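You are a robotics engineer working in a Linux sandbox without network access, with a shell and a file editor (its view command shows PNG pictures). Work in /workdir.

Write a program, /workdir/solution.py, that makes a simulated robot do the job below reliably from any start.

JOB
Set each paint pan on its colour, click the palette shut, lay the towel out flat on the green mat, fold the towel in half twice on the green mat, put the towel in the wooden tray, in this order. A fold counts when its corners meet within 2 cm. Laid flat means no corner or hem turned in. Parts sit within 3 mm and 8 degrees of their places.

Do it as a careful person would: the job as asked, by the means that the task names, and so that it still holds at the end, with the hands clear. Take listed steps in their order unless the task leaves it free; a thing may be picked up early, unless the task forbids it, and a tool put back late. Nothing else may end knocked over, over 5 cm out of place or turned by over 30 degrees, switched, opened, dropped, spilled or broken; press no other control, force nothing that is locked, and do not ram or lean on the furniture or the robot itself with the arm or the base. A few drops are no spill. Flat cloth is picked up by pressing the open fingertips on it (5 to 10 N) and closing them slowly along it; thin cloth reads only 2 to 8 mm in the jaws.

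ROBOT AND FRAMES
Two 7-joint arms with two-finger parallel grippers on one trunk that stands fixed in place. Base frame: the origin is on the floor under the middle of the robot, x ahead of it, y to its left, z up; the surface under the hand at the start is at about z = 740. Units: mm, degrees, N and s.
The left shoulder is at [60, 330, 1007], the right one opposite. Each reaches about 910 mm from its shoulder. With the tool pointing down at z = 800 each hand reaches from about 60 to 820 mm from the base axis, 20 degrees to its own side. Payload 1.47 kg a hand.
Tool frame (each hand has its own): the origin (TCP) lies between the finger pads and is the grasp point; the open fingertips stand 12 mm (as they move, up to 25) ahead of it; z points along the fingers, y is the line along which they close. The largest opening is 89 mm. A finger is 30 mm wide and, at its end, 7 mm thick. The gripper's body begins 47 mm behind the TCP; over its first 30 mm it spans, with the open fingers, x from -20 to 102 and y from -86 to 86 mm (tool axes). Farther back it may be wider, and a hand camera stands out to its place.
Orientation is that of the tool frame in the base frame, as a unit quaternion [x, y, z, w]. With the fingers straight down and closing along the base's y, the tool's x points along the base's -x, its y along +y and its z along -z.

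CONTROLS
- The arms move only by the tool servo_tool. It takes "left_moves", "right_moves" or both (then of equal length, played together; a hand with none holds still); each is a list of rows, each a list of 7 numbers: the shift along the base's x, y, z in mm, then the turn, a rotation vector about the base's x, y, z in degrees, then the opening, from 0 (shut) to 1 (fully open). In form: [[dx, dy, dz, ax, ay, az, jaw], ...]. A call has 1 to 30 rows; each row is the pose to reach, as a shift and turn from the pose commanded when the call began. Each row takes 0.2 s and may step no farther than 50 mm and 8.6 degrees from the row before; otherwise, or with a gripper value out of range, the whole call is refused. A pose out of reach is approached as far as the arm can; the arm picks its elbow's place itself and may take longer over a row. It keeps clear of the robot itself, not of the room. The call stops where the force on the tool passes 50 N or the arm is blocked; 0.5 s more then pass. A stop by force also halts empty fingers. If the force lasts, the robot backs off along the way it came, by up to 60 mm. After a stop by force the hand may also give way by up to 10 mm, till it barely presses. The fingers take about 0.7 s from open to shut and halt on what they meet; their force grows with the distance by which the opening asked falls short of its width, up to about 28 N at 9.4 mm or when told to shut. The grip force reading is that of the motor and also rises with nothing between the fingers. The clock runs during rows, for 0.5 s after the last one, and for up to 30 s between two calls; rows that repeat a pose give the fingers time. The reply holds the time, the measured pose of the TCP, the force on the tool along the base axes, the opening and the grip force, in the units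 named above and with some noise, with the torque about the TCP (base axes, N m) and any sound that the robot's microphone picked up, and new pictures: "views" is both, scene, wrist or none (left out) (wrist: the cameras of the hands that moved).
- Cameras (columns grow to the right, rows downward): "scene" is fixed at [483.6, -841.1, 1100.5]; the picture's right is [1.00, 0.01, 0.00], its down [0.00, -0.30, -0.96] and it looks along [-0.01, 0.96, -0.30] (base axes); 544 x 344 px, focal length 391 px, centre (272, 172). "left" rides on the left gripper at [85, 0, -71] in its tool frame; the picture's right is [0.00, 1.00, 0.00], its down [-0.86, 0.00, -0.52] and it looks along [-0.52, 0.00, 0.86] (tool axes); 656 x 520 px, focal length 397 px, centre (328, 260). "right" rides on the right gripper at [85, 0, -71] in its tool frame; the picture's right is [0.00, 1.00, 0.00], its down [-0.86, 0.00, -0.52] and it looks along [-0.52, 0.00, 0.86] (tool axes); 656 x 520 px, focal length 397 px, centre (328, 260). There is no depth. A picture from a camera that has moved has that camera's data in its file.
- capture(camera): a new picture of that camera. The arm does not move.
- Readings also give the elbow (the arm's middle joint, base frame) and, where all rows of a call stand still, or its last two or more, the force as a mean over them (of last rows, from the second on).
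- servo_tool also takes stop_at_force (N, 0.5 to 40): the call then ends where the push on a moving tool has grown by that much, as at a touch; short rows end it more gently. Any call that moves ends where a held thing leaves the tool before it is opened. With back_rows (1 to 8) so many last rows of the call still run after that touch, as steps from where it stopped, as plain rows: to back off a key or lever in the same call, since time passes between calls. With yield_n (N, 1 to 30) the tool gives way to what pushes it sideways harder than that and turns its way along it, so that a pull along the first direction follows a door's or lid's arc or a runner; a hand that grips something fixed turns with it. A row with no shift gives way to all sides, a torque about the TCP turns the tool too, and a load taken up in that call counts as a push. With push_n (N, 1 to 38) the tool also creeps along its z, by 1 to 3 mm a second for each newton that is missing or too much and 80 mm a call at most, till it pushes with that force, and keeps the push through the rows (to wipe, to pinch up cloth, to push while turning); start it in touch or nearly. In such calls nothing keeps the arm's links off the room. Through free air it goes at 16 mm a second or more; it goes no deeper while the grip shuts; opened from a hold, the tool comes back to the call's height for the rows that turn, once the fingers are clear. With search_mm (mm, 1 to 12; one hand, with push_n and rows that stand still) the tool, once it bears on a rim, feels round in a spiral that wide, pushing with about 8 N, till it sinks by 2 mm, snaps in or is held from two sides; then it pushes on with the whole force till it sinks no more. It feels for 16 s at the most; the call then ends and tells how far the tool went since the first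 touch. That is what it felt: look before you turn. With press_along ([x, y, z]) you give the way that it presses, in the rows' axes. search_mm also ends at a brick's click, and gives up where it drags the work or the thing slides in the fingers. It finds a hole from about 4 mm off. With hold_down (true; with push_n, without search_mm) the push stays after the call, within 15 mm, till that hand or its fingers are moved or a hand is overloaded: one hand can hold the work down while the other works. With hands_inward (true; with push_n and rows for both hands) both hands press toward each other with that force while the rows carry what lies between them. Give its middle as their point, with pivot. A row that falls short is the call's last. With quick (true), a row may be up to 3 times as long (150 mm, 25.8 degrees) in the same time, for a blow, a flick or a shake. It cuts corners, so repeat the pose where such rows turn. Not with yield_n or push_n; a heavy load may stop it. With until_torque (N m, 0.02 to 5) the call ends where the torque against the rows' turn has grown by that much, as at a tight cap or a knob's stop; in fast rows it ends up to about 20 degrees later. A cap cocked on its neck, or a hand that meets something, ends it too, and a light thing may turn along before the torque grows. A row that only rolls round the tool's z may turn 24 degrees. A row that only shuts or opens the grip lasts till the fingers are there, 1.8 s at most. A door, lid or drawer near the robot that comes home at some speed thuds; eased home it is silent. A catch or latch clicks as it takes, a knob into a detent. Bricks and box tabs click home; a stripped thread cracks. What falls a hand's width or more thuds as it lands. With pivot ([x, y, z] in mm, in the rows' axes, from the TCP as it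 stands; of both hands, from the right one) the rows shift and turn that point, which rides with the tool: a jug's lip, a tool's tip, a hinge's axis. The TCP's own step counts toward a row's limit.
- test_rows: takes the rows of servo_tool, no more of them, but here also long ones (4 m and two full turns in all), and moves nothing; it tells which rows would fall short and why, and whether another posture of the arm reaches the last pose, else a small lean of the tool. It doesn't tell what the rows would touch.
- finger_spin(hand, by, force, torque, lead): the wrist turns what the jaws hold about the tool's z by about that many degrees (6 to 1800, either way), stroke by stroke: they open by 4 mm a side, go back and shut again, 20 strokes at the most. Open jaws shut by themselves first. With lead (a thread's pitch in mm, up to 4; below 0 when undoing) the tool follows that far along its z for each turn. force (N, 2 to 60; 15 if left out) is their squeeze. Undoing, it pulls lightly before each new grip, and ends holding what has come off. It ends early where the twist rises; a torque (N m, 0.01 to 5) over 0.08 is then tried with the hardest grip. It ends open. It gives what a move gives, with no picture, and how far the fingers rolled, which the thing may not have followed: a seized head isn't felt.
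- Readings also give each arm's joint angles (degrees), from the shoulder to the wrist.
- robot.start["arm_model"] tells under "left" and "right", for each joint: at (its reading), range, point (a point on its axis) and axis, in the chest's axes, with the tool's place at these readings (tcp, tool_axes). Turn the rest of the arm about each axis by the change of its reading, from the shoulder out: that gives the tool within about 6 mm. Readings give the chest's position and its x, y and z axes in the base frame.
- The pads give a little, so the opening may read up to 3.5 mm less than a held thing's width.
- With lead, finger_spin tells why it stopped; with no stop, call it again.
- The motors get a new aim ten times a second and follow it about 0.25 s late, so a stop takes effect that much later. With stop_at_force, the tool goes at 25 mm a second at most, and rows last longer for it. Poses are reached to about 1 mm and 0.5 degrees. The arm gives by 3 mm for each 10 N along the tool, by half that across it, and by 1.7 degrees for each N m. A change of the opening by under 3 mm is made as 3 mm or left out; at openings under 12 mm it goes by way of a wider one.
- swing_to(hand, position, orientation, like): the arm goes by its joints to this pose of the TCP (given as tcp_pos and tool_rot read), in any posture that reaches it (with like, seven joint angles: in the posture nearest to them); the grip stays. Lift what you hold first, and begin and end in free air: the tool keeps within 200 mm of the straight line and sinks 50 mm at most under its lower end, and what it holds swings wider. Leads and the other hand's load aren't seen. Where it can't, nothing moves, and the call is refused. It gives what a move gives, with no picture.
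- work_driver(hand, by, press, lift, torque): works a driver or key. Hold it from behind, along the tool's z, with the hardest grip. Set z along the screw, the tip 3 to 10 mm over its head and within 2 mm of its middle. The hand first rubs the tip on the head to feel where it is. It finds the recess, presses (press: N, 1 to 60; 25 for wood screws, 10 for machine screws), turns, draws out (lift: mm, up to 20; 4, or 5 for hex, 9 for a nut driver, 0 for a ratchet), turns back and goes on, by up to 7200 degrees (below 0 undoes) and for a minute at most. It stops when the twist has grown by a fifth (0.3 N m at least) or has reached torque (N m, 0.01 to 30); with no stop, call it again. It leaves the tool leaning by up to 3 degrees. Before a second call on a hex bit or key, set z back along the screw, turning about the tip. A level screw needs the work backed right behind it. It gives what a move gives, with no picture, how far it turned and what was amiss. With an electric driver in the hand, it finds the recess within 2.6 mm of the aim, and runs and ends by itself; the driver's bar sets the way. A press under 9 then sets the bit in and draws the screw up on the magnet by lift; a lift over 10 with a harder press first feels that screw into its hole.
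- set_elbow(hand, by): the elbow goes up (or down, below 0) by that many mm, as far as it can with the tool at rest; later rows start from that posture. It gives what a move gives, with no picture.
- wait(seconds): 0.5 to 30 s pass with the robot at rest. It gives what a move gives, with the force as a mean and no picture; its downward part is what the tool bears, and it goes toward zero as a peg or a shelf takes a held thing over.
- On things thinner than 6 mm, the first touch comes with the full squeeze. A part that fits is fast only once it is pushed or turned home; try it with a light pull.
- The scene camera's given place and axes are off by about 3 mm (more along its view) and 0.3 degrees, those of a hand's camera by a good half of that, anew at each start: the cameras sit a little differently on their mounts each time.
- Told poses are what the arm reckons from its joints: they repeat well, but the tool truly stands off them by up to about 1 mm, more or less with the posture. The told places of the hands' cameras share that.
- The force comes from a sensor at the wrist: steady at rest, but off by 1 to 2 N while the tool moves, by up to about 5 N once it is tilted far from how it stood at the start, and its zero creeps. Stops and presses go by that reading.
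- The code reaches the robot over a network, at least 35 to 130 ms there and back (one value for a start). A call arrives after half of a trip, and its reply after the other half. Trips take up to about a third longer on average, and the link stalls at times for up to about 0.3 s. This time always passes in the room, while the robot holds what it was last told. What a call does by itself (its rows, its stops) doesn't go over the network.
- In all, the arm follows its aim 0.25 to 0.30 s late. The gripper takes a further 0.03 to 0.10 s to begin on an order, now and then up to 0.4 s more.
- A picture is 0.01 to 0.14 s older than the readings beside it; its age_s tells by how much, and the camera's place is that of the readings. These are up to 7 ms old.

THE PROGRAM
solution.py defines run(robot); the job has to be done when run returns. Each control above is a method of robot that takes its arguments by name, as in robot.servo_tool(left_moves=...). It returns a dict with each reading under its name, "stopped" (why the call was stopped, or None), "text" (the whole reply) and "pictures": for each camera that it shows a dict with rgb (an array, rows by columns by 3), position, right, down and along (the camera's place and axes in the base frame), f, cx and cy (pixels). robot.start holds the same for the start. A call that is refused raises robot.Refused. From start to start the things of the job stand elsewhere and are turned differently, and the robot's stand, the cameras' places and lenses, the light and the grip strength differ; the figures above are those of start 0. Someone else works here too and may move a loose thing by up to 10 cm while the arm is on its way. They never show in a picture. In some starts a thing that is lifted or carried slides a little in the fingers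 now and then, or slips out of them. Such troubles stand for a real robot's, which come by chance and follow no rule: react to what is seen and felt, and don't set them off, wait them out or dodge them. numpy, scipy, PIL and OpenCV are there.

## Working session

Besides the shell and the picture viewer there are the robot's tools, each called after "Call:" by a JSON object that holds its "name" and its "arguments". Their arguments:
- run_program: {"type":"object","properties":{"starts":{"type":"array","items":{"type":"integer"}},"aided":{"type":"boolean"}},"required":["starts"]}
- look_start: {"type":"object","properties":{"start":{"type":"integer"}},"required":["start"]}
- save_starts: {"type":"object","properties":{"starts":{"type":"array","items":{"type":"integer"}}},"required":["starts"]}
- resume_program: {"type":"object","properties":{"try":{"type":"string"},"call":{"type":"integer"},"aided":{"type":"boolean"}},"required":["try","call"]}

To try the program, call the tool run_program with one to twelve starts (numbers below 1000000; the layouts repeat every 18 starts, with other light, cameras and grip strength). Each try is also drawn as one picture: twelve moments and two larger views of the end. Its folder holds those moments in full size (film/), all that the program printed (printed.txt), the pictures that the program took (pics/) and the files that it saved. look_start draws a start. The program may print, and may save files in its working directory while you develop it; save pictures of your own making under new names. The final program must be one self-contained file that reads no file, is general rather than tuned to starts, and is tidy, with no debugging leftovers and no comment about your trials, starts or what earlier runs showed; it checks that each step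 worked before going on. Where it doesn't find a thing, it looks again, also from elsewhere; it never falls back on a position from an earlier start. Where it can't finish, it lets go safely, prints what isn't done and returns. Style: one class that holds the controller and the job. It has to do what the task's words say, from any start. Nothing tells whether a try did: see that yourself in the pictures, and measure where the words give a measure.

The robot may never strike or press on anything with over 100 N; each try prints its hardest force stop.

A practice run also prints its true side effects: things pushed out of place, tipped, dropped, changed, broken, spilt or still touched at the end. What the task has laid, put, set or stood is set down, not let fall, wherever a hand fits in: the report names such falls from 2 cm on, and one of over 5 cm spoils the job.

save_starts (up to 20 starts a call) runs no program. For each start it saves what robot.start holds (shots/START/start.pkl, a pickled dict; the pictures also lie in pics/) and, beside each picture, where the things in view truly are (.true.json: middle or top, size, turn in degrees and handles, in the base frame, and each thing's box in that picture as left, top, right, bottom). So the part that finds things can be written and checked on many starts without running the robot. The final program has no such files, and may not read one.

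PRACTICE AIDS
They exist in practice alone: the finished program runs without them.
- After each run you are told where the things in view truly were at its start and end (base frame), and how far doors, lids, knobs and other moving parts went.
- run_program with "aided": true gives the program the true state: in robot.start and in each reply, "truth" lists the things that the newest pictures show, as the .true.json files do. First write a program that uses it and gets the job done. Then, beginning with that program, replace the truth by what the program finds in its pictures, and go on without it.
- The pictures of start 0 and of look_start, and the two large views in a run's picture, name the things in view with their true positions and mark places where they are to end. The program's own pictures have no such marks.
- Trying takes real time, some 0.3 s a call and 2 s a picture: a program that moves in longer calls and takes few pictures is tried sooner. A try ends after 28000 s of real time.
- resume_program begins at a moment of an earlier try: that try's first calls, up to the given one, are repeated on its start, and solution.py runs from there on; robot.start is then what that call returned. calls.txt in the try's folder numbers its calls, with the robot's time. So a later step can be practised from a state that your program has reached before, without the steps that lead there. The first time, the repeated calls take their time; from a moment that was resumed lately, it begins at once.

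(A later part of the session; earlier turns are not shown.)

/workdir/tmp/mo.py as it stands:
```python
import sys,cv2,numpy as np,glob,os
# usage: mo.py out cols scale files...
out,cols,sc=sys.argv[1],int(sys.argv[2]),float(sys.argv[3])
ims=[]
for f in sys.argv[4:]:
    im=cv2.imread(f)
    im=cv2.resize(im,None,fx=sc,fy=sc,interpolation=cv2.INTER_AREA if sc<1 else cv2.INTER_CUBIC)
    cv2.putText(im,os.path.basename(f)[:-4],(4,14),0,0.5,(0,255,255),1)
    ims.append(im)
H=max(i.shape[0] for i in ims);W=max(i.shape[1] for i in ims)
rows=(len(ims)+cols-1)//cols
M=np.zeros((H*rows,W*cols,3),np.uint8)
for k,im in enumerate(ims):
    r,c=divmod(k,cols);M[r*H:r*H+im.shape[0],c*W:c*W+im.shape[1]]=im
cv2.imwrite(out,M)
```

```bash
cd /workdir; cat > base.py <<'E'
import time
import cv2
import numpy as np
from scipy.spatial.transform import Rotation as Rot

HANDS = ('left', 'right')
SHOULDER = {'left': np.array([60.0, 330.0, 1007.0]), 'right': np.array([60.0, -330.0, 1007.0])}
FULL = 88.8


def unit(v):
    v = np.asarray(v, float)
    return v / max(np.linalg.norm(v), 1e-9)


def heading(v):
    return np.degrees(np.arctan2(v[1], v[0]))


def way(deg):
    return np.array([np.cos(np.radians(deg)), np.sin(np.radians(deg))])


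def wrap(deg, period=360.0):
    return (deg + period / 2) % period - period / 2


def turn(pose):
    lean = Rot.from_rotvec([pose[5], -pose[4], 0], degrees=True)
    return (lean * Rot.from_euler('z', pose[3], degrees=True)).as_matrix() @ np.diag([1.0, -1.0, -1.0])


def tip(opening):
    return np.sqrt(55.0 ** 2 - (opening / 2 - 8.9) ** 2) - 30.0


class Ctl:
    def __init__(s, robot):
        s.robot = robot
        s.r = robot.start
        s.cmd = {}
        for h in HANDS:
            s.cmd[h] = s.measured(h)
            if s.cmd[h][6] < 12: s.cmd[h][6] = 0

    def measured(s, h):
        R = Rot.from_quat(s.r[h + '_tool_rot']).as_matrix()
        p = np.array(s.r[h + '_tcp_pos'], float)
        lean = unit(R[:2, 2]) * np.degrees(np.arccos(np.clip(-R[2, 2], -1, 1)))
        x = Rot.from_rotvec([lean[1], -lean[0], 0], degrees=True).inv().apply(R[:, 0])
        q = s.r[h + '_joint angles']
        guess = heading(p - SHOULDER[h]) + (q[6] if h == 'left' else -q[6])
        return np.array([*p, guess + wrap(heading(x) - guess), *lean, s.r[h + '_opening']])

    def stretch(s, h, pose):
        z = turn(pose)[:, 2]
        w = pose[:3] - 247 * z - SHOULDER[h]
        return np.linalg.norm(w - 76 * unit(w - z * (w @ z)))

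    def pose(s, h, xy, z, yaw=None, jaw=None, lean=(0, 0), either=False):
        out = unit(np.array(xy[:2]) - SHOULDER[h][:2])
        if yaw is None: yaw = s.cmd[h][3]
        elif either: yaw = heading(out) + wrap(yaw - heading(out), 180)
        p = np.array([xy[0], xy[1], z, yaw, *lean, s.cmd[h][6] if jaw is None else jaw], float)
        for _ in range(60):
            if s.stretch(h, p) < 628: break
            p[4:6] += out
        return p

    def move(s, left=None, right=None, step=45.0, **opts):
        ways = {h: np.atleast_2d(np.array(w, float)) for h, w in zip(HANDS, (left, right)) if w is not None}
        last = {h: s.cmd[h].copy() for h in ways}
        path = {h: [] for h in ways}
        count = len(next(iter(ways.values())))
        steps = np.broadcast_to(step, count)
        for k in range(count):
            n = 1
            for h, w in ways.items():
                d = w[k] - last[h]
                n = max(n, np.linalg.norm(d[:3]) / steps[k], np.linalg.norm(d[3:6]) / 7.6)
            n = int(np.ceil(n - 1e-6))
            for h, w in ways.items():
                path[h] += [last[h] + (w[k] - last[h]) * i / n for i in range(1, n + 1)]
                last[h] = w[k]
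        total = len(next(iter(path.values())))
        calls = int(np.ceil(total / 22))
        size = int(np.ceil(total / calls))
        for i in range(0, total, size):
            args = dict(opts) if i + size >= total else {k: v for k, v in opts.items() if k != 'views'}
            for h in path:
                back = turn(s.cmd[h]).T
                args[h + '_moves'] = [[*map(float, p[:3] - s.cmd[h][:3]), *map(float, Rot.from_matrix(turn(p) @ back).as_rotvec(degrees=True)), float(np.clip(p[6] / FULL, 0, 1))] for p in path[h][i:i + size]]
            s.call('servo_tool', **args)
            short = False
            for h in path:
                want = path[h][i:i + size][-1].copy()
                got = s.measured(h)
                if s.r['stopped'] or np.linalg.norm(got[:3] - want[:3]) > 12:
                    want[:6] = got[:6]; short = True
                    print('    SHORT', h, [l for l in s.r['text'].split('\n') if not l.startswith(('left_', 'right_', 'chest', 'clock'))])
                s.cmd[h] = want
            if short: return False
        return True

    def call(s, name, **kw):
        t = time.time()
        c0 = s.r['clock']
        s.r = r = getattr(s.robot, name)(**kw)
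        s.n = getattr(s, 'n', 0) + 1
        print(f"[{s.n} {name} real {time.time()-t:.0f}s clock {r['clock']} +{r['clock']-c0:.1f}] {r['stopped'] or ''}")
        for h in HANDS:
            if h + '_moves' in kw or kw.get('hand') == h:
                print('   ', h[0], s.measured(h).round(1).tolist(), 'F', r[h + '_wrist_force'], r[h + '_finger_force'], 'q', np.round(r[h + '_joint angles']).astype(int).tolist())
        if r.get('pictures'): s.towel(r)
        return r

    def pic(s, cam):
        r = s.robot.capture(camera=cam)
        s.n = getattr(s, 'n', 0) + 1
        s.towel(r)
        return r['pictures'][cam]

    def towel(s, r=None):
        for t in (r or s.r).get('truth', []):
            if t['name'] == 'towel':
                print('    TOWEL', np.array(t['own_corners'], int).tolist(), t['lies_open'], t['top_z'])
                s.T = np.array(t['own_corners'])
                return s.T

    def pinch(s, grips, z0=742.0, span=36.0, press=2.0, **opts):
        """grips: hand -> (xy of the inner finger, inward direction)"""
        ways = {}
        for h, (xy, d) in grips.items():
            base = s.cmd[h].copy()
            w = []
            for jaw, dz in ((span, 12), (span, 3), (span, -press + 1.5), (span, -press + 1.5), (span * .75, -press + 1.5), (span * .5, -press + 1.5), (span * .25, -press + 1.5), (0, -press + 1.5), (0, -press + 1.6), (0, -press + 1.7)):
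                p = base.copy()
                R = turn(p)
                low = 15 * abs(R[2, 0]) + (jaw / 2 + 7) * abs(R[2, 1])
                p[:3] = np.array([*(xy - d * jaw / 2), z0 + dz + low]) - R[:, 2] * tip(jaw)
                p[6] = jaw
                w.append(p)
            ways[h] = w
        return s.move(**ways, step=25, **opts)


def V(*a): return np.array(a, float)
E
cat > body.py <<'E'
def run(robot):
    c = Ctl(robot)
    T = c.towel(); p = T[3][:2]
    b = unit([0.5,-0.86])
    g = p + 32*b
    yaw = heading(b) + 90
    c.move(c.pose('left', (420, 420), 1000, -40, FULL), c.pose('right', g-18*b, 840, yaw, 36, either=True))
    c.pinch({'right': (g, b)}, z0=740, views='wrist')
    c.move(right=[c.pose('right', (640, 0), 950), c.pose('right', (560, 100), 1130), c.pose('right', (480, 330), 1170)], step=49, views='scene')
    # drag-lay toward the right
    c.move(right=[c.pose('right', (480, 420), 1130), c.pose('right', (480, 330), 1000), c.pose('right', (480, 180), 850), c.pose('right', (480, 40), 780)], step=40, views='both')
    c.move(left=c.pose('left', (480, 300), 1080, 0, FULL, lean=(31, 0)), views='wrist')
E
cat base.py body.py > solution.py
```

```text
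(no output)
```

Call:
{"name": "run_program", "arguments": {"starts": [0], "aided": true}}

```text
start 0: the program ran to its end; ended at 14 s after 5 calls; force stops 0; side effects: paint towel is still touched; picture: runs/004_start0/film.png
truly, at the start (base frame, mm): pocket palette middle [465.0, -110.0, 745.0], turned -90.0 degrees; paint pan middle [521.0, -86.0, 747.0], turned -2.0 degrees; paint pan middle [461.0, -230.0, 747.0], turned 122.0 degrees; paint pan middle [640.0, -126.0, 747.0], turned -105.0 degrees; paint pan middle [531.0, -196.0, 747.0], turned -78.0 degrees; paint pan middle [614.0, -45.0, 747.0], turned 100.0 degrees; paint pan middle [585.0, -139.0, 747.0], turned -96.0 degrees; paint pan middle [679.0, -187.0, 747.0], turned -143.0 degrees; palette lid middle [585.0, -259.0, 750.0], turned -178.0 degrees; towel middle [754.0, -119.0, 758.0], its own corners [[761.0, -69.0, 754.0], [821.0, -216.0, 741.0], [757.0, -147.0, 772.0], [662.0, -9.0, 741.0]], 26% lying open; green mat top [490.0, 305.0, 742.0], turned 90.0 degrees; cloth tray top [318.0, -150.0, 745.0], turned -90.0 degrees; wooden tray middle [318.0, -150.0, 752.0], turned -90.0 degrees
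truly, at the end (base frame, mm): pocket palette middle [465.0, -110.0, 745.0], turned -90.0 degrees; paint pan middle [521.0, -86.0, 747.0], turned -2.0 degrees; paint pan middle [461.0, -230.0, 747.0], turned 122.0 degrees; paint pan middle [640.0, -126.0, 747.0], turned -105.0 degrees; paint pan middle [531.0, -196.0, 747.0], turned -78.0 degrees; paint pan middle [612.0, -39.0, 747.0], turned 101.0 degrees; paint pan middle [585.0, -139.0, 747.0], turned -96.0 degrees; paint pan middle [679.0, -187.0, 747.0], turned -143.0 degrees; palette lid middle [585.0, -259.0, 750.0], turned -178.0 degrees; towel middle [518.0, 368.0, 959.0], its own corners [[476.0, 414.0, 935.0], [540.0, 301.0, 743.0], [479.0, 338.0, 817.0], [502.0, 405.0, 1141.0]], 13% lying open; green mat top [490.0, 305.0, 742.0], turned 90.0 degrees; cloth tray top [318.0, -150.0, 745.0], turned -90.0 degrees; fabric stamp middle [242.0, 665.0, 766.0], turned -76.0 degrees; folded t-shirt middle [510.0, 762.0, 771.0], turned -89.0 degrees; fabric stamp middle [242.0, 730.0, 766.0], turned -83.0 degrees; stamp holder middle [325.0, 765.0, 750.0], turned -90.0 degrees
    TOWEL [[761, -69, 754], [821, -216, 741], [757, -147, 772], [662, -9, 741]] 0.26 798.0
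[1 servo_tool real 5s clock 4.6 +4.6] 
    l [420.2, 419.6, 999.9, -40.0, 0.1, -0.1, 88.8] F [0.0, -0.1, 0.1] 0.1 q [6, -21, -17, 132, -6, 69, -48]
    r [668.4, -20.9, 839.7, 30.3, -0.2, -0.3, 36.0] F [-0.5, -0.2, 0.0] 0.0 q [53, 64, -55, 58, 49, 78, -23]
[2 servo_tool real 13s clock 7.7 +3.1] 
    r [678.0, -35.4, 767.3, 30.3, 0.2, 0.4, 4.0] F [-0.7, 1.2, 4.8] 5.4 q [52, 70, -53, 61, 53, 71, -26]
    TOWEL [[761, -70, 754], [821, -216, 741], [755, -147, 768], [677, -34, 740]] 0.25 797.0
[3 servo_tool real 22s clock 11.5 +3.8] 
    r [479.6, 330.5, 1170.2, 30.0, 23.6, 37.2, 2.4] F [0.1, 0.0, -0.1] 28.3 q [85, 49, -64, 50, 57, 58, 8]
    TOWEL [[509, 369, 942], [440, 310, 753], [493, 348, 818], [511, 355, 1148]] 0.1 1183.0
[4 servo_tool real 9s clock 12.7 +1.2] 
    r [479.5, 367.5, 1153.1, 30.1, 26.0, 43.3, 2.4] F [0.3, -0.2, 0.2] 28.2 q [86, 52, -61, 50, 61, 47, 7]
    TOWEL [[474, 409, 937], [565, 310, 745], [484, 330, 819], [501, 405, 1141]] 0.14 1171.0
    SHORT right ['right hand out of reach, approached as far as the arm can: row 2 (row 2: the arm would meet the other arm; short by 25.0 mm and 4.0 degrees)', "right joints allow a turn about the tool's z of: [170.0, -40.0]"]
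[5 servo_tool real 5s clock 13.6 +0.9] 
    l [420.9, 418.9, 1000.7, -39.6, 0.1, -0.0, 88.8] F [-0.1, 0.0, -0.1] 0.0 q [6, -21, -17, 131, -6, 69, -48]
    TOWEL [[475, 414, 936], [542, 301, 743], [476, 339, 817], [502, 405, 1141]] 0.13 1171.0
    SHORT left ['left hand out of reach, approached as far as the arm can: row 1 (row 1: the arm would meet the other arm; short by 21.0 mm and 7.0 degrees)', "left joints allow a turn about the tool's z of: [180.0, -20.0]"]
```

```bash
cd /workdir; R=$(ls -d runs/* | tail -1); cat $R/printed.txt; cd $R/pics; python3 /workdir/tmp/mo.py /workdir/tmp/a.png 3 0.8 $(ls *.png | grep -v ^000 | head -12)
```

```text
    TOWEL [[761, -69, 754], [821, -216, 741], [757, -147, 772], [662, -9, 741]] 0.26 798.0
[1 servo_tool real 5s clock 4.6 +4.6] 
    l [420.2, 419.6, 999.9, -40.0, 0.1, -0.1, 88.8] F [0.0, -0.1, 0.1] 0.1 q [6, -21, -17, 132, -6, 69, -48]
    r [668.4, -20.9, 839.7, 30.3, -0.2, -0.3, 36.0] F [-0.5, -0.2, 0.0] 0.0 q [53, 64, -55, 58, 49, 78, -23]
[2 servo_tool real 13s clock 7.7 +3.1] 
    r [678.0, -35.4, 767.3, 30.3, 0.2, 0.4, 4.0] F [-0.7, 1.2, 4.8] 5.4 q [52, 70, -53, 61, 53, 71, -26]
    TOWEL [[761, -70, 754], [821, -216, 741], [755, -147, 768], [677, -34, 740]] 0.25 797.0
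[3 servo_tool real 22s clock 11.5 +3.8] 
    r [479.6, 330.5, 1170.2, 30.0, 23.6, 37.2, 2.4] F [0.1, 0.0, -0.1] 28.3 q [85, 49, -64, 50, 57, 58, 8]
    TOWEL [[509, 369, 942], [440, 310, 753], [493, 348, 818], [511, 355, 1148]] 0.1 1183.0
[4 servo_tool real 9s clock 12.7 +1.2] 
    r [479.5, 367.5, 1153.1, 30.1, 26.0, 43.3, 2.4] F [0.3, -0.2, 0.2] 28.2 q [86, 52, -61, 50, 61, 47, 7]
    TOWEL [[474, 409, 937], [565, 310, 745], [484, 330, 819], [501, 405, 1141]] 0.14 1171.0
    SHORT right ['right hand out of reach, approached as far as the arm can: row 2 (row 2: the arm would meet the other arm; short by 25.0 mm and 4.0 degrees)', "right joints allow a turn about the tool's z of: [170.0, -40.0]"]
[5 servo_tool real 5s clock 13.6 +0.9] 
    l [420.9, 418.9, 1000.7, -39.6, 0.1, -0.0, 88.8] F [-0.1, 0.0, -0.1] 0.0 q [6, -21, -17, 131, -6, 69, -48]
    TOWEL [[475, 414, 936], [542, 301, 743], [476, 339, 817], [502, 405, 1141]] 0.13 1171.0
    SHORT left ['left hand out of reach, approached as far as the arm can: row 1 (row 1: the arm would meet the other arm; short by 21.0 mm and 7.0 degrees)', "left joints allow a turn about the tool's z of: [180.0, -20.0]"]
```

View /workdir/tmp/a.png

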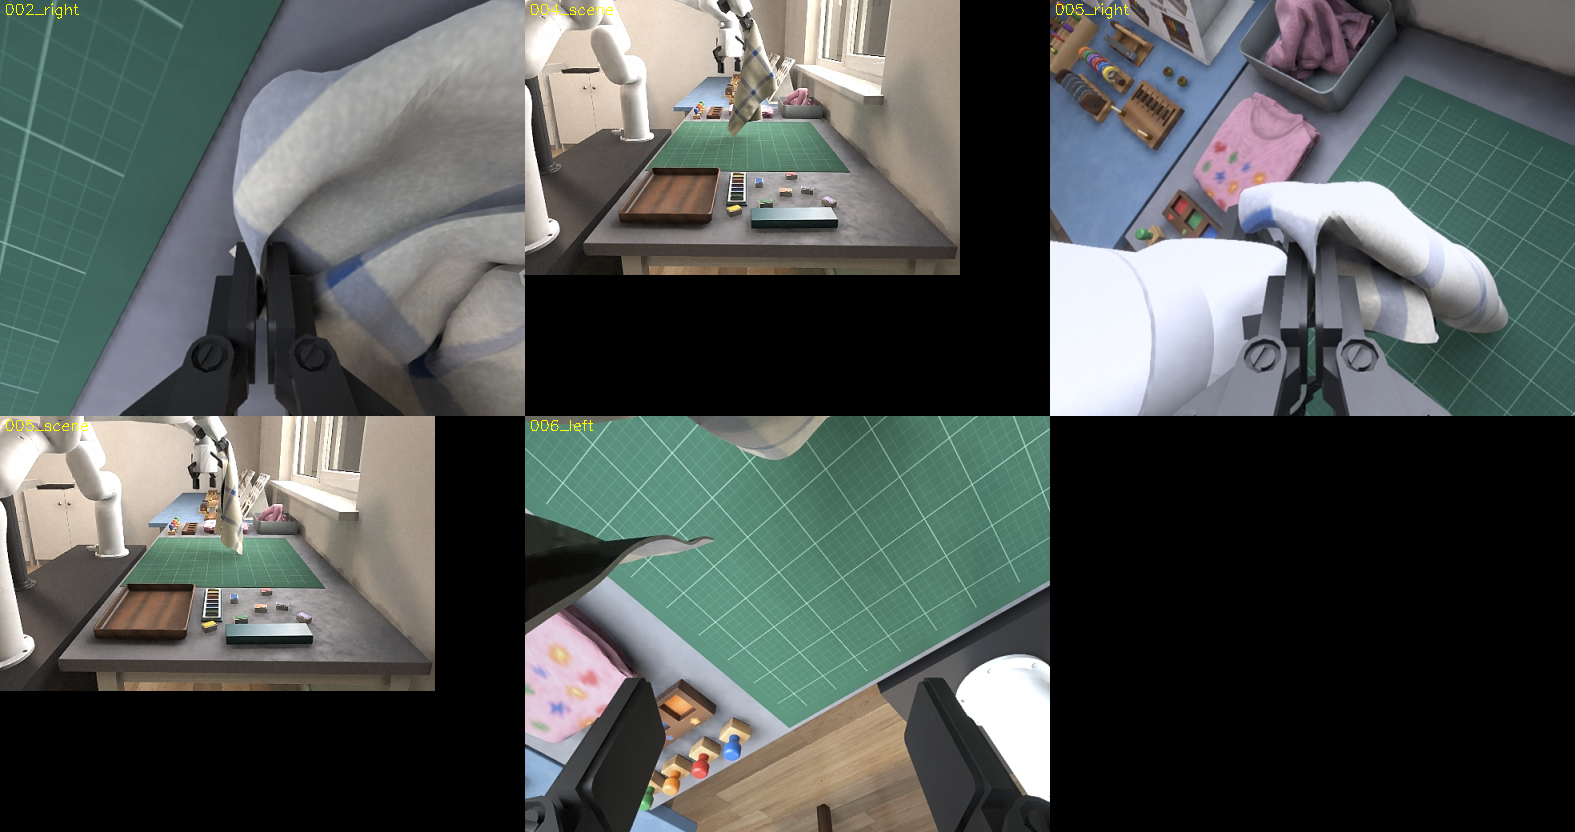

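```bash
cd /workdir; cat > body.py <<'E'
def run(robot):
    c = Ctl(robot)
    c.move(left=c.pose('left', (330, 640), 1020, 30, FULL))
    c.move(right=[c.pose('right', (480, 400), 1150), c.pose('right', (480, 330), 1020), c.pose('right', (480, 190), 860), c.pose('right', (480, 30), 780)], step=40, views='both')
    c.move(left=c.pose('left', (520, 300), 1050, 0, FULL, lean=(31, 0)), views='wrist')
    T = c.T; C = T[1][:2]; A = T[3][:2]
    d = unit(A - C)
    c.move(left=c.pose('left', C + 14*d, 820, heading(d)+90, 36, either=True), views='wrist')
    c.pinch({'left': (C + 32*d, d)}, views='wrist')
    L = np.linalg.norm(c.cmd['left'][:2] - c.cmd['right'][:2]); print('L', L)
    c.move(c.pose('left', (480, 30+L-15), 1000), c.pose('right', (480, 30), 1000), views='both')
    for e in (0, 10, 20):
        c.move(left=c.pose('left', (480, 30+L+e), 1000), views='scene')
        print(c.r['left_wrist_force'], c.r['right_wrist_force'])
        if c.r['left_wrist_force'][1] < -1.5: break
    y = c.cmd['left'][1]
    c.move([c.pose('left', (560, y), 940), c.pose('left', (480, y), 840), c.pose('left', (350, y), 772)], [c.pose('right', (560, 30), 940), c.pose('right', (480, 30), 840), c.pose('right', (350, 30), 772)], step=35, views='scene')
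    c.move(c.pose('left', (350, y), 772, jaw=50), c.pose('right', (350, 30), 772, jaw=50))
    c.move([c.pose('left', (350, y), 850), c.pose('left', (520, 250), 1050, 0, FULL, lean=(31, 0))], [c.pose('right', (350, 30), 850), c.pose('right', (400, -200), 950)], views='both')
E
cat base.py body.py > solution.py; cat > tmp/show.sh <<'E'
#!/bin/bash
# show.sh [cols] [scale] [pattern]
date; cd /workdir; R=$(ls -dt runs/* | head -1); echo $R; cat $R/printed.txt | cut -c1-220; cd $R/pics; python3 /workdir/tmp/mo.py /workdir/tmp/a.png ${1:-4} ${2:-0.6} $(ls *.png | grep -v ^000 | grep -E "${3:-.}" | tail -16)
E
chmod +x tmp/show.sh
```

```text
(no output)
```

Call:
{"name": "resume_program", "arguments": {"try": "004_start0", "call": 3, "aided": true}}

```text
start 0: the program ran to its end; ended at 37 s after 12 calls; force stops 0; side effects: none; picture: runs/005_start0/film.png
truly, at the start (base frame, mm): pocket palette middle [465.0, -110.0, 745.0], turned -90.0 degrees; paint pan middle [521.0, -86.0, 747.0], turned -2.0 degrees; paint pan middle [461.0, -230.0, 747.0], turned 122.0 degrees; paint pan middle [640.0, -126.0, 747.0], turned -105.0 degrees; paint pan middle [531.0, -196.0, 747.0], turned -78.0 degrees; paint pan middle [614.0, -45.0, 747.0], turned 100.0 degrees; paint pan middle [585.0, -139.0, 747.0], turned -96.0 degrees; paint pan middle [679.0, -187.0, 747.0], turned -143.0 degrees; palette lid middle [585.0, -259.0, 750.0], turned -178.0 degrees; towel middle [754.0, -119.0, 758.0], its own corners [[761.0, -69.0, 754.0], [821.0, -216.0, 741.0], [757.0, -147.0, 772.0], [662.0, -9.0, 741.0]], 26% lying open; green mat top [490.0, 305.0, 742.0], turned 90.0 degrees; cloth tray top [318.0, -150.0, 745.0], turned -90.0 degrees; wooden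 tray middle [318.0, -150.0, 752.0], turned -90.0 degrees
truly, at the end (base frame, mm): pocket palette middle [465.0, -110.0, 745.0], turned -90.0 degrees; paint pan middle [521.0, -86.0, 747.0], turned -2.0 degrees; paint pan middle [461.0, -230.0, 747.0], turned 122.0 degrees; paint pan middle [640.0, -126.0, 747.0], turned -105.0 degrees; paint pan middle [531.0, -196.0, 747.0], turned -78.0 degrees; paint pan middle [612.0, -39.0, 747.0], turned 101.0 degrees; paint pan middle [585.0, -139.0, 747.0], turned -96.0 degrees; paint pan middle [679.0, -187.0, 747.0], turned -143.0 degrees; palette lid middle [585.0, -259.0, 750.0], turned -178.0 degrees; towel middle [418.0, 185.0, 754.0], its own corners [[521.0, 128.0, 743.0], [478.0, 291.0, 743.0], [399.0, 331.0, 747.0], [359.0, 48.0, 745.0]], 38% lying open; green mat top [490.0, 305.0, 742.0], turned 90.0 degrees; cloth tray top [318.0, -150.0, 745.0], turned -90.0 degrees; wooden tray middle [318.0, -150.0, 752.0], turned -90.0 degrees
.6, -0.2, -0.1, 36.0] F [0.6, 0.0, 0.0] 0.0 q [1, -7, 14, 152, 3, 35, 39]
    TOWEL [[529, 247, 767], [394, 253, 743], [440, 347, 752], [500, 42, 750]] 0.32 774.0
[5 servo_tool real 16s clock 25.9 +2.8] 
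    l [409.7, 224.5, 768.8, 26.7, 0.4, 0.1, 3.6] F [-1.2, 1.2, 7.3] 7.4 q [2, 5, 14, 151, -3, 24, 46]
    TOWEL [[529, 247, 769], [404, 226, 743], [421, 326, 753], [500, 42, 750]] 0.31 776.0
L 207.17690870465614
[6 servo_tool real 13s clock 27.8 +1.9] 
    l [480.3, 222.3, 999.6, 26.7, 0.0, 0.0, 3.2] F [-0.1, 0.0, 0.0] 5.8 q [1, -8, 13, 120, 2, 68, 40]
    r [479.7, 29.7, 1000.4, 30.1, -0.1, -0.0, 2.4] F [0.0, 0.0, 0.1] 27.9 q [97, 38, -78, 90, 37, 82, -13]
    TOWEL [[586, 135, 783], [470, 255, 829], [520, 305, 895], [496, 39, 962]] 0.2 994.0
[7 servo_tool real 4s clock 28.7 +0.9] 
    l [480.3, 236.8, 999.9, 26.7, 0.0, -0.1, 3.2] F [0.0, -0.4, -0.1] 6.2 q [0, -9, 12, 121, 2, 68, 38]
    TOWEL [[587, 133, 781], [476, 273, 829], [525, 311, 907], [495, 41, 962]] 0.19 994.0
[0.0, -0.4, -0.1] [0.0, 0.1, 0.1]
[8 servo_tool real 5s clock 29.6 +0.9] 
    l [479.9, 246.8, 999.8, 26.7, 0.0, -0.1, 3.2] F [0.3, -0.5, -0.1] 6.3 q [0, -9, 11, 121, 2, 68, 36]
    TOWEL [[566, 109, 763], [478, 281, 829], [527, 311, 911], [494, 42, 962]] 0.18 994.0
[0.3, -0.5, -0.1] [0.2, 0.6, 0.1]
[9 servo_tool real 5s clock 30.4 +0.8] 
    l [479.8, 256.4, 999.7, 26.7, 0.0, -0.1, 3.2] F [0.2, -1.0, -0.1] 6.3 q [-1, -10, 10, 122, 2, 68, 35]
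    TOWEL [[549, 105, 758], [485, 284, 828], [523, 321, 928], [494, 42, 962]] 0.18 994.0
[0.2, -1.0, -0.1] [0.2, 0.9, 0.1]
[10 servo_tool real 16s clock 33.5 +3.1] 
    l [350.6, 256.6, 773.3, 26.6, 0.4, -0.0, 3.6] F [0.8, -0.7, 3.1] 6.9 q [2, -7, 13, 164, 4, 23, 38]
    r [350.8, 29.9, 772.5, 30.0, 0.1, 0.1, 2.4] F [0.1, 1.0, 0.9] 28.2 q [116, 44, -68, 126, 56, 50, -17]
    TOWEL [[521, 129, 743], [481, 287, 743], [401, 337, 743], [370, 37, 744]] 0.38 785.0
[11 servo_tool real 5s clock 34.8 +1.3] 
    l [350.0, 257.3, 772.2, 26.5, -0.1, -0.0, 50.0] F [0.0, -0.1, -0.1] 0.0 q [2, -7, 13, 164, 4, 23, 38]
    r [350.1, 29.8, 772.3, 30.0, -0.0, 0.1, 50.0] F [-0.1, 0.1, 0.2] 0.0 q [116, 44, -68, 126, 56, 50, -17]
[12 servo_tool real 6s clock 37.0 +2.2] 
    l [520.1, 250.0, 1050.2, 0.0, 30.6, -0.1, 88.8] F [-0.5, 0.0, -0.8] 0.0 q [4, -23, 7, 138, -4, 35, 14]
    r [399.7, -200.4, 949.7, 30.3, 0.1, 0.0, 50.0] F [-0.3, -0.1, 0.2] 0.0 q [137, 37, -124, 138, 32, 69, -37]
    TOWEL [[521, 128, 743], [478, 291, 743], [399, 331, 747], [359, 48, 745]] 0.38 777.0
```

```bash
/workdir/tmp/show.sh 4 0.7
```

```text
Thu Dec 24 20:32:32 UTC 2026
runs/005_start0
[1 servo_tool real 13s clock 14.3 +2.8] 
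    l [330.0, 640.3, 1020.4, 30.0, 0.2, -0.3, 88.8] F [0.1, -0.1, 0.2] 0.0 q [-16, -15, -29, 122, -7, 72, -13]
[2 servo_tool real 24s clock 18.4 +4.1] 
    r [479.8, 30.3, 779.6, 30.1, -0.0, 0.1, 2.4] F [0.3, 0.4, 0.6] 28.2 q [92, 52, -62, 105, 55, 59, -23]
    TOWEL [[529, 247, 767], [394, 253, 743], [440, 347, 752], [499, 42, 750]] 0.32 774.0
[3 servo_tool real 12s clock 21.0 +2.6] 
    l [520.4, 299.0, 1049.8, 0.0, 30.9, -0.1, 88.8] F [-0.6, -0.3, -0.4] 0.0 q [2, -24, 2, 139, -2, 34, 6]
    TOWEL [[529, 247, 767], [394, 253, 743], [440, 347, 752], [500, 41, 750]] 0.32 774.0
[4 servo_tool real 9s clock 23.1 +2.1] 
    l [400.4, 240.1, 819.4, 26.6, -0.2, -0.1, 36.0] F [0.6, 0.0, 0.0] 0.0 q [1, -7, 14, 152, 3, 35, 39]
    TOWEL [[529, 247, 767], [394, 253, 743], [440, 347, 752], [500, 42, 750]] 0.32 774.0
[5 servo_tool real 16s clock 25.9 +2.8] 
    l [409.7, 224.5, 768.8, 26.7, 0.4, 0.1, 3.6] F [-1.2, 1.2, 7.3] 7.4 q [2, 5, 14, 151, -3, 24, 46]
    TOWEL [[529, 247, 769], [404, 226, 743], [421, 326, 753], [500, 42, 750]] 0.31 776.0
L 207.17690870465614
[6 servo_tool real 13s clock 27.8 +1.9] 
    l [480.3, 222.3, 999.6, 26.7, 0.0, 0.0, 3.2] F [-0.1, 0.0, 0.0] 5.8 q [1, -8, 13, 120, 2, 68, 40]
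    r [479.7, 29.7, 1000.4, 30.1, -0.1, -0.0, 2.4] F [0.0, 0.0, 0.1] 27.9 q [97, 38, -78, 90, 37, 82, -13]
    TOWEL [[586, 135, 783], [470, 255, 829], [520, 305, 895], [496, 39, 962]] 0.2 994.0
[7 servo_tool real 4s clock 28.7 +0.9] 
    l [480.3, 236.8, 999.9, 26.7, 0.0, -0.1, 3.2] F [0.0, -0.4, -0.1] 6.2 q [0, -9, 12, 121, 2, 68, 38]
    TOWEL [[587, 133, 781], [476, 273, 829], [525, 311, 907], [495, 41, 962]] 0.19 994.0
[0.0, -0.4, -0.1] [0.0, 0.1, 0.1]
[8 servo_tool real 5s clock 29.6 +0.9] 
    l [479.9, 246.8, 999.8, 26.7, 0.0, -0.1, 3.2] F [0.3, -0.5, -0.1] 6.3 q [0, -9, 11, 121, 2, 68, 36]
    TOWEL [[566, 109, 763], [478, 281, 829], [527, 311, 911], [494, 42, 962]] 0.18 994.0
[0.3, -0.5, -0.1] [0.2, 0.6, 0.1]
[9 servo_tool real 5s clock 30.4 +0.8] 
    l [479.8, 256.4, 999.7, 26.7, 0.0, -0.1, 3.2] F [0.2, -1.0, -0.1] 6.3 q [-1, -10, 10, 122, 2, 68, 35]
    TOWEL [[549, 105, 758], [485, 284, 828], [523, 321, 928], [494, 42, 962]] 0.18 994.0
[0.2, -1.0, -0.1] [0.2, 0.9, 0.1]
[10 servo_tool real 16s clock 33.5 +3.1] 
    l [350.6, 256.6, 773.3, 26.6, 0.4, -0.0, 3.6] F [0.8, -0.7, 3.1] 6.9 q [2, -7, 13, 164, 4, 23, 38]
    r [350.8, 29.9, 772.5, 30.0, 0.1, 0.1, 2.4] F [0.1, 1.0, 0.9] 28.2 q [116, 44, -68, 126, 56, 50, -17]
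    TOWEL [[521, 129, 743], [481, 287, 743], [401, 337, 743], [370, 37, 744]] 0.38 785.0
[11 servo_tool real 5s clock 34.8 +1.3] 
    l [350.0, 257.3, 772.2, 26.5, -0.1, -0.0, 50.0] F [0.0, -0.1, -0.1] 0.0 q [2, -7, 13, 164, 4, 23, 38]
    r [350.1, 29.8, 772.3, 30.0, -0.0, 0.1, 50.0] F [-0.1, 0.1, 0.2] 0.0 q [116, 44, -68, 126, 56, 50, -17]
[12 servo_tool real 6s clock 37.0 +2.2] 
    l [520.1, 250.0, 1050.2, 0.0, 30.6, -0.1, 88.8] F [-0.5, 0.0, -0.8] 0.0 q [4, -23, 7, 138, -4, 35, 14]
    r [399.7, -200.4, 949.7, 30.3, 0.1, 0.0, 50.0] F [-0.3, -0.1, 0.2] 0.0 q [137, 37, -124, 138, 32, 69, -37]
    TOWEL [[521, 128, 743], [478, 291, 743], [399, 331, 747], [359, 48, 745]] 0.38 777.0
```

View /workdir/tmp/a.png

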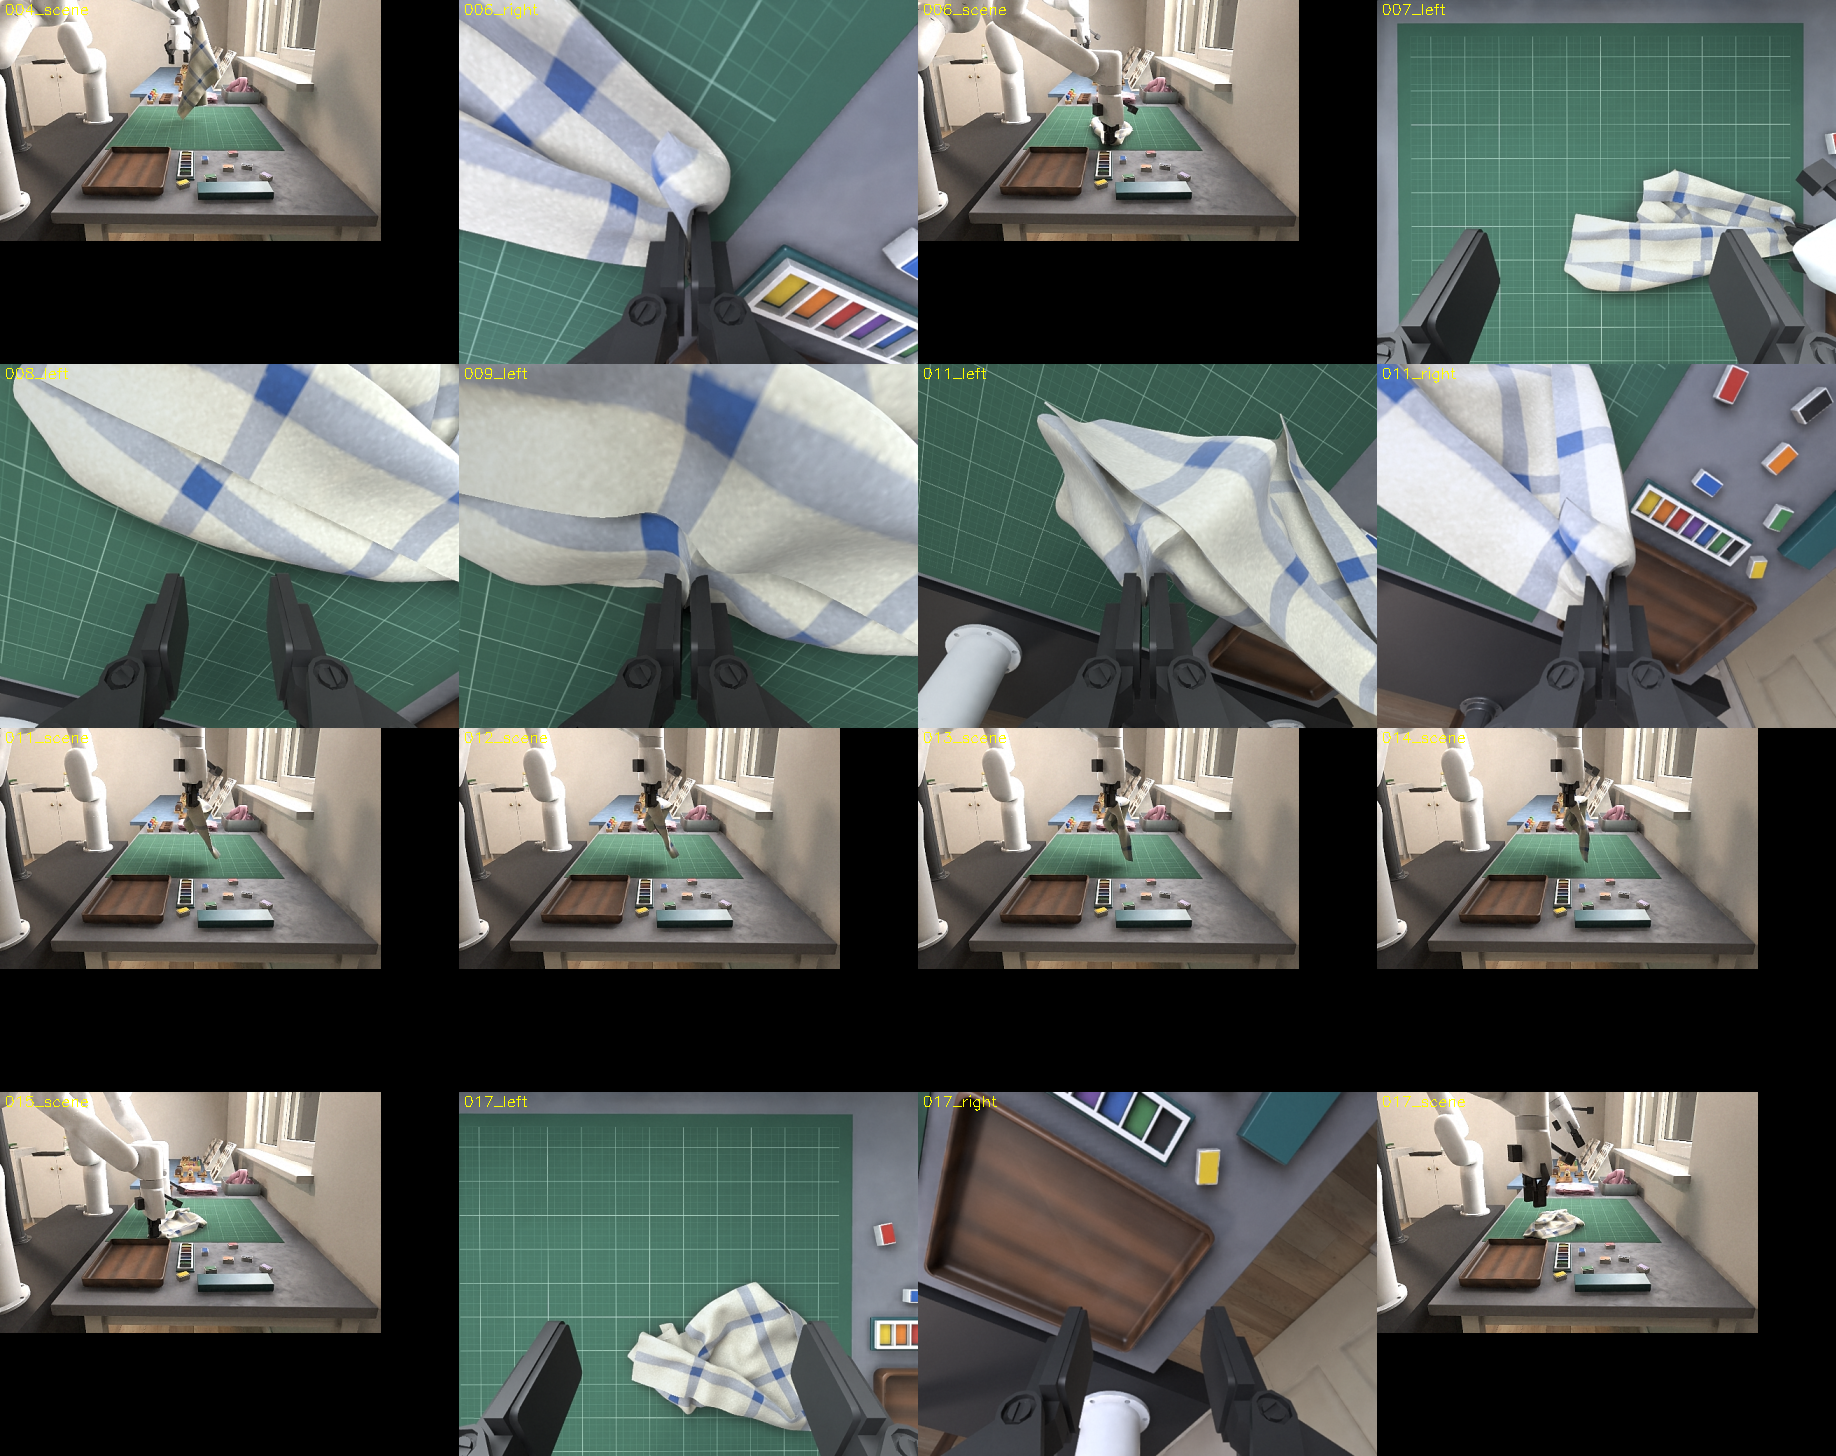

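```bash
cd /workdir; cat runs/005_start0/calls.txt | head -8; cat > body.py <<'E'
def run(robot):
    c = Ctl(robot)
    c.towel()
    T = c.T; C = T[2][:2]; A = T[3][:2]
    d = unit([-0.7, -0.7])
    c.move(left=c.pose('left', C + 14*d, 820, heading(d)+90, 36, either=True), views='wrist')
    c.pinch({'left': (C + 30*d, d)}, views='wrist')
    L = np.linalg.norm(c.cmd['left'][:2] - c.cmd['right'][:2]); print('L', L)
    c.move(c.pose('left', (480, 30+290), 1040, 0), c.pose('right', (480, 30), 1040, 20), views='scene')
    for e in (300, 310, 320, 330, 340):
        c.move(left=c.pose('left', (480, 30+e), 1040))
        print(c.r['left_wrist_force'], c.r['right_wrist_force'])
        if c.r['left_wrist_force'][1] < -1.2: break
    c.pic('scene'); c.pic('left')
    y = c.cmd['left'][1]
    W = [(600, 1010), (570, 980), (500, 940), (420, 860), (370, 800), (340, 776)]
    c.move([c.pose('left', (x, y), z) for x, z in W], [c.pose('right', (x, 30), z) for x, z in W], step=35, views='both')
    c.move(c.pose('left', (340, y), 776, jaw=50), c.pose('right', (340, 30), 776, jaw=50))
    c.move([c.pose('left', (340, y), 850), c.pose('left', (450, 200), 1050, 0, 0, lean=(31, 0))], [c.pose('right', (340, 30), 850), c.pose('right', (400, -250), 950)], views='both')
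E
cat base.py body.py > solution.py; sed -i 's/cat $R\/printed.txt | cut -c1-220;/cat $R\/printed.txt | cut -c1-200 | head -${4:-0};/' tmp/show.sh
```

```text
1 4.6 s servo_tool
2 7.7 s servo_tool
3 11.5 s servo_tool
4 14.3 s servo_tool
5 18.4 s servo_tool
6 21.0 s servo_tool
7 23.1 s servo_tool
8 25.9 s servo_tool
```

Call:
{"name": "resume_program", "arguments": {"try": "005_start0", "call": 6, "aided": true}}

```text
start 0: the program ran to its end; ended at 38 s after 9 calls; force stops 0; side effects: none; picture: runs/006_start0/film.png
truly, at the start (base frame, mm): pocket palette middle [465.0, -110.0, 745.0], turned -90.0 degrees; paint pan middle [521.0, -86.0, 747.0], turned -2.0 degrees; paint pan middle [461.0, -230.0, 747.0], turned 122.0 degrees; paint pan middle [640.0, -126.0, 747.0], turned -105.0 degrees; paint pan middle [531.0, -196.0, 747.0], turned -78.0 degrees; paint pan middle [614.0, -45.0, 747.0], turned 100.0 degrees; paint pan middle [585.0, -139.0, 747.0], turned -96.0 degrees; paint pan middle [679.0, -187.0, 747.0], turned -143.0 degrees; palette lid middle [585.0, -259.0, 750.0], turned -178.0 degrees; towel middle [754.0, -119.0, 758.0], its own corners [[761.0, -69.0, 754.0], [821.0, -216.0, 741.0], [757.0, -147.0, 772.0], [662.0, -9.0, 741.0]], 26% lying open; green mat top [490.0, 305.0, 742.0], turned 90.0 degrees; cloth tray top [318.0, -150.0, 745.0], turned -90.0 degrees; wooden tray middle [318.0, -150.0, 752.0], turned -90.0 degrees
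truly, at the end (base frame, mm): pocket palette middle [465.0, -110.0, 745.0], turned -90.0 degrees; paint pan middle [521.0, -86.0, 747.0], turned -2.0 degrees; paint pan middle [461.0, -230.0, 747.0], turned 122.0 degrees; paint pan middle [640.0, -126.0, 747.0], turned -105.0 degrees; paint pan middle [531.0, -196.0, 747.0], turned -78.0 degrees; paint pan middle [612.0, -39.0, 747.0], turned 101.0 degrees; paint pan middle [585.0, -139.0, 747.0], turned -96.0 degrees; paint pan middle [679.0, -187.0, 747.0], turned -143.0 degrees; palette lid middle [585.0, -259.0, 750.0], turned -178.0 degrees; towel middle [462.0, 144.0, 746.0], its own corners [[588.0, 18.0, 746.0], [561.0, 313.0, 743.0], [339.0, 346.0, 743.0], [368.0, 30.0, 746.0]], 77% lying open; green mat top [490.0, 305.0, 742.0], turned 90.0 degrees; cloth tray top [318.0, -150.0, 745.0], turned -90.0 degrees; wooden tray middle [318.0, -150.0, 752.0], turned -90.0 degrees
    TOWEL [[529, 247, 767], [394, 253, 743], [440, 347, 752], [500, 41, 750]] 0.32 774.0
[1 servo_tool real 9s clock 23.3 +2.3] 
    l [429.8, 338.1, 820.0, -44.9, 0.1, -0.0, 35.6] F [0.4, -0.2, -0.1] 0.1 q [9, -4, -10, 149, -1, 35, -45]
    TOWEL [[529, 247, 767], [394, 253, 743], [440, 347, 752], [500, 42, 750]] 0.32 774.0
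[2 servo_tool real 15s clock 26.2 +2.9] 
    l [421.4, 327.2, 769.4, -44.7, 0.5, -0.2, 1.6] F [0.6, 2.2, 7.8] 28.0 q [10, 4, -9, 152, 2, 24, -46]
    TOWEL [[529, 248, 769], [394, 250, 743], [423, 327, 745], [500, 42, 750]] 0.32 774.0
L 302.4091025360837
[3 servo_tool real 11s clock 28.2 +2.0] 
    l [479.3, 320.7, 1039.5, 0.1, 0.0, 0.0, 1.6] F [0.0, -0.5, -0.5] 28.1 q [7, -12, -5, 117, -1, 74, 2]
    r [479.2, 30.5, 1040.3, 20.5, 0.4, -0.1, 2.4] F [0.1, 0.7, 0.3] 28.3 q [96, 38, -81, 84, 37, 88, -3]
    TOWEL [[571, 66, 794], [552, 315, 744], [480, 321, 1015], [498, 36, 1003]] 0.18 1035.0
[4 servo_tool real 3s clock 29.1 +0.9] 
    l [479.3, 330.4, 1039.7, 0.0, 0.0, 0.0, 1.6] F [-0.6, -2.0, -0.1] 28.3 q [7, -12, -6, 117, -1, 74, 1]
[-0.6, -2.0, -0.1] [0.3, 1.8, 0.1]
    TOWEL [[540, 68, 787], [525, 318, 743], [480, 330, 1015], [497, 37, 1002]] 0.14 1034.0
    TOWEL [[542, 81, 790], [525, 318, 743], [480, 330, 1015], [498, 37, 1002]] 0.13 1034.0
[7 servo_tool real 16s clock 33.6 +4.5] 
    l [340.0, 330.8, 776.5, -0.0, 0.1, -0.1, 1.6] F [-0.2, -2.2, 0.0] 28.0 q [5, -11, -6, 167, -3, 24, 2]
    r [340.0, 29.8, 776.2, 20.0, 0.2, 0.2, 2.4] F [0.6, 1.8, 0.5] 27.7 q [120, 45, -70, 127, 58, 52, -8]
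    TOWEL [[586, 17, 746], [561, 313, 743], [341, 331, 752], [359, 35, 744]] 0.73 770.0
[8 servo_tool real 4s clock 34.9 +1.3] 
    l [340.0, 330.8, 776.5, 0.0, 0.1, -0.1, 49.6] F [0.0, -0.3, 0.1] 0.0 q [5, -11, -6, 167, -3, 24, 2]
    r [340.1, 29.6, 776.0, 19.9, 0.1, 0.0, 50.4] F [-0.4, 0.1, 0.3] 0.0 q [120, 45, -70, 127, 58, 52, -7]
[9 servo_tool real 7s clock 38.1 +3.2] 
    l [449.1, 201.9, 1050.3, -0.1, 31.2, -0.0, 0.0] F [-0.9, -0.1, -0.5] 23.0 q [10, -36, 11, 146, -6, 40, 24]
    r [399.5, -249.4, 950.1, 20.0, 0.2, -0.1, 50.4] F [-0.2, 0.1, 0.4] 0.0 q [134, 38, -129, 140, 31, 69, -33]
    TOWEL [[588, 18, 746], [561, 313, 743], [339, 346, 743], [368, 30, 746]] 0.77 777.0
```

```bash
/workdir/tmp/show.sh 4 0.7 . 14
```

```text
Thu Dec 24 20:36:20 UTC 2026
runs/006_start0
    TOWEL [[529, 247, 767], [394, 253, 743], [440, 347, 752], [500, 41, 750]] 0.32 774.0
[1 servo_tool real 9s clock 23.3 +2.3] 
    l [429.8, 338.1, 820.0, -44.9, 0.1, -0.0, 35.6] F [0.4, -0.2, -0.1] 0.1 q [9, -4, -10, 149, -1, 35, -45]
    TOWEL [[529, 247, 767], [394, 253, 743], [440, 347, 752], [500, 42, 750]] 0.32 774.0
[2 servo_tool real 15s clock 26.2 +2.9] 
    l [421.4, 327.2, 769.4, -44.7, 0.5, -0.2, 1.6] F [0.6, 2.2, 7.8] 28.0 q [10, 4, -9, 152, 2, 24, -46]
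    TOWEL [[529, 248, 769], [394, 250, 743], [423, 327, 745], [500, 42, 750]] 0.32 774.0
L 302.4091025360837
[3 servo_tool real 11s clock 28.2 +2.0] 
    l [479.3, 320.7, 1039.5, 0.1, 0.0, 0.0, 1.6] F [0.0, -0.5, -0.5] 28.1 q [7, -12, -5, 117, -1, 74, 2]
    r [479.2, 30.5, 1040.3, 20.5, 0.4, -0.1, 2.4] F [0.1, 0.7, 0.3] 28.3 q [96, 38, -81, 84, 37, 88, -3]
    TOWEL [[571, 66, 794], [552, 315, 744], [480, 321, 1015], [498, 36, 1003]] 0.18 1035.0
[4 servo_tool real 3s clock 29.1 +0.9] 
    l [479.3, 330.4, 1039.7, 0.0, 0.0, 0.0, 1.6] F [-0.6, -2.0, -0.1] 28.3 q [7, -12, -6, 117, -1, 74, 1]
```

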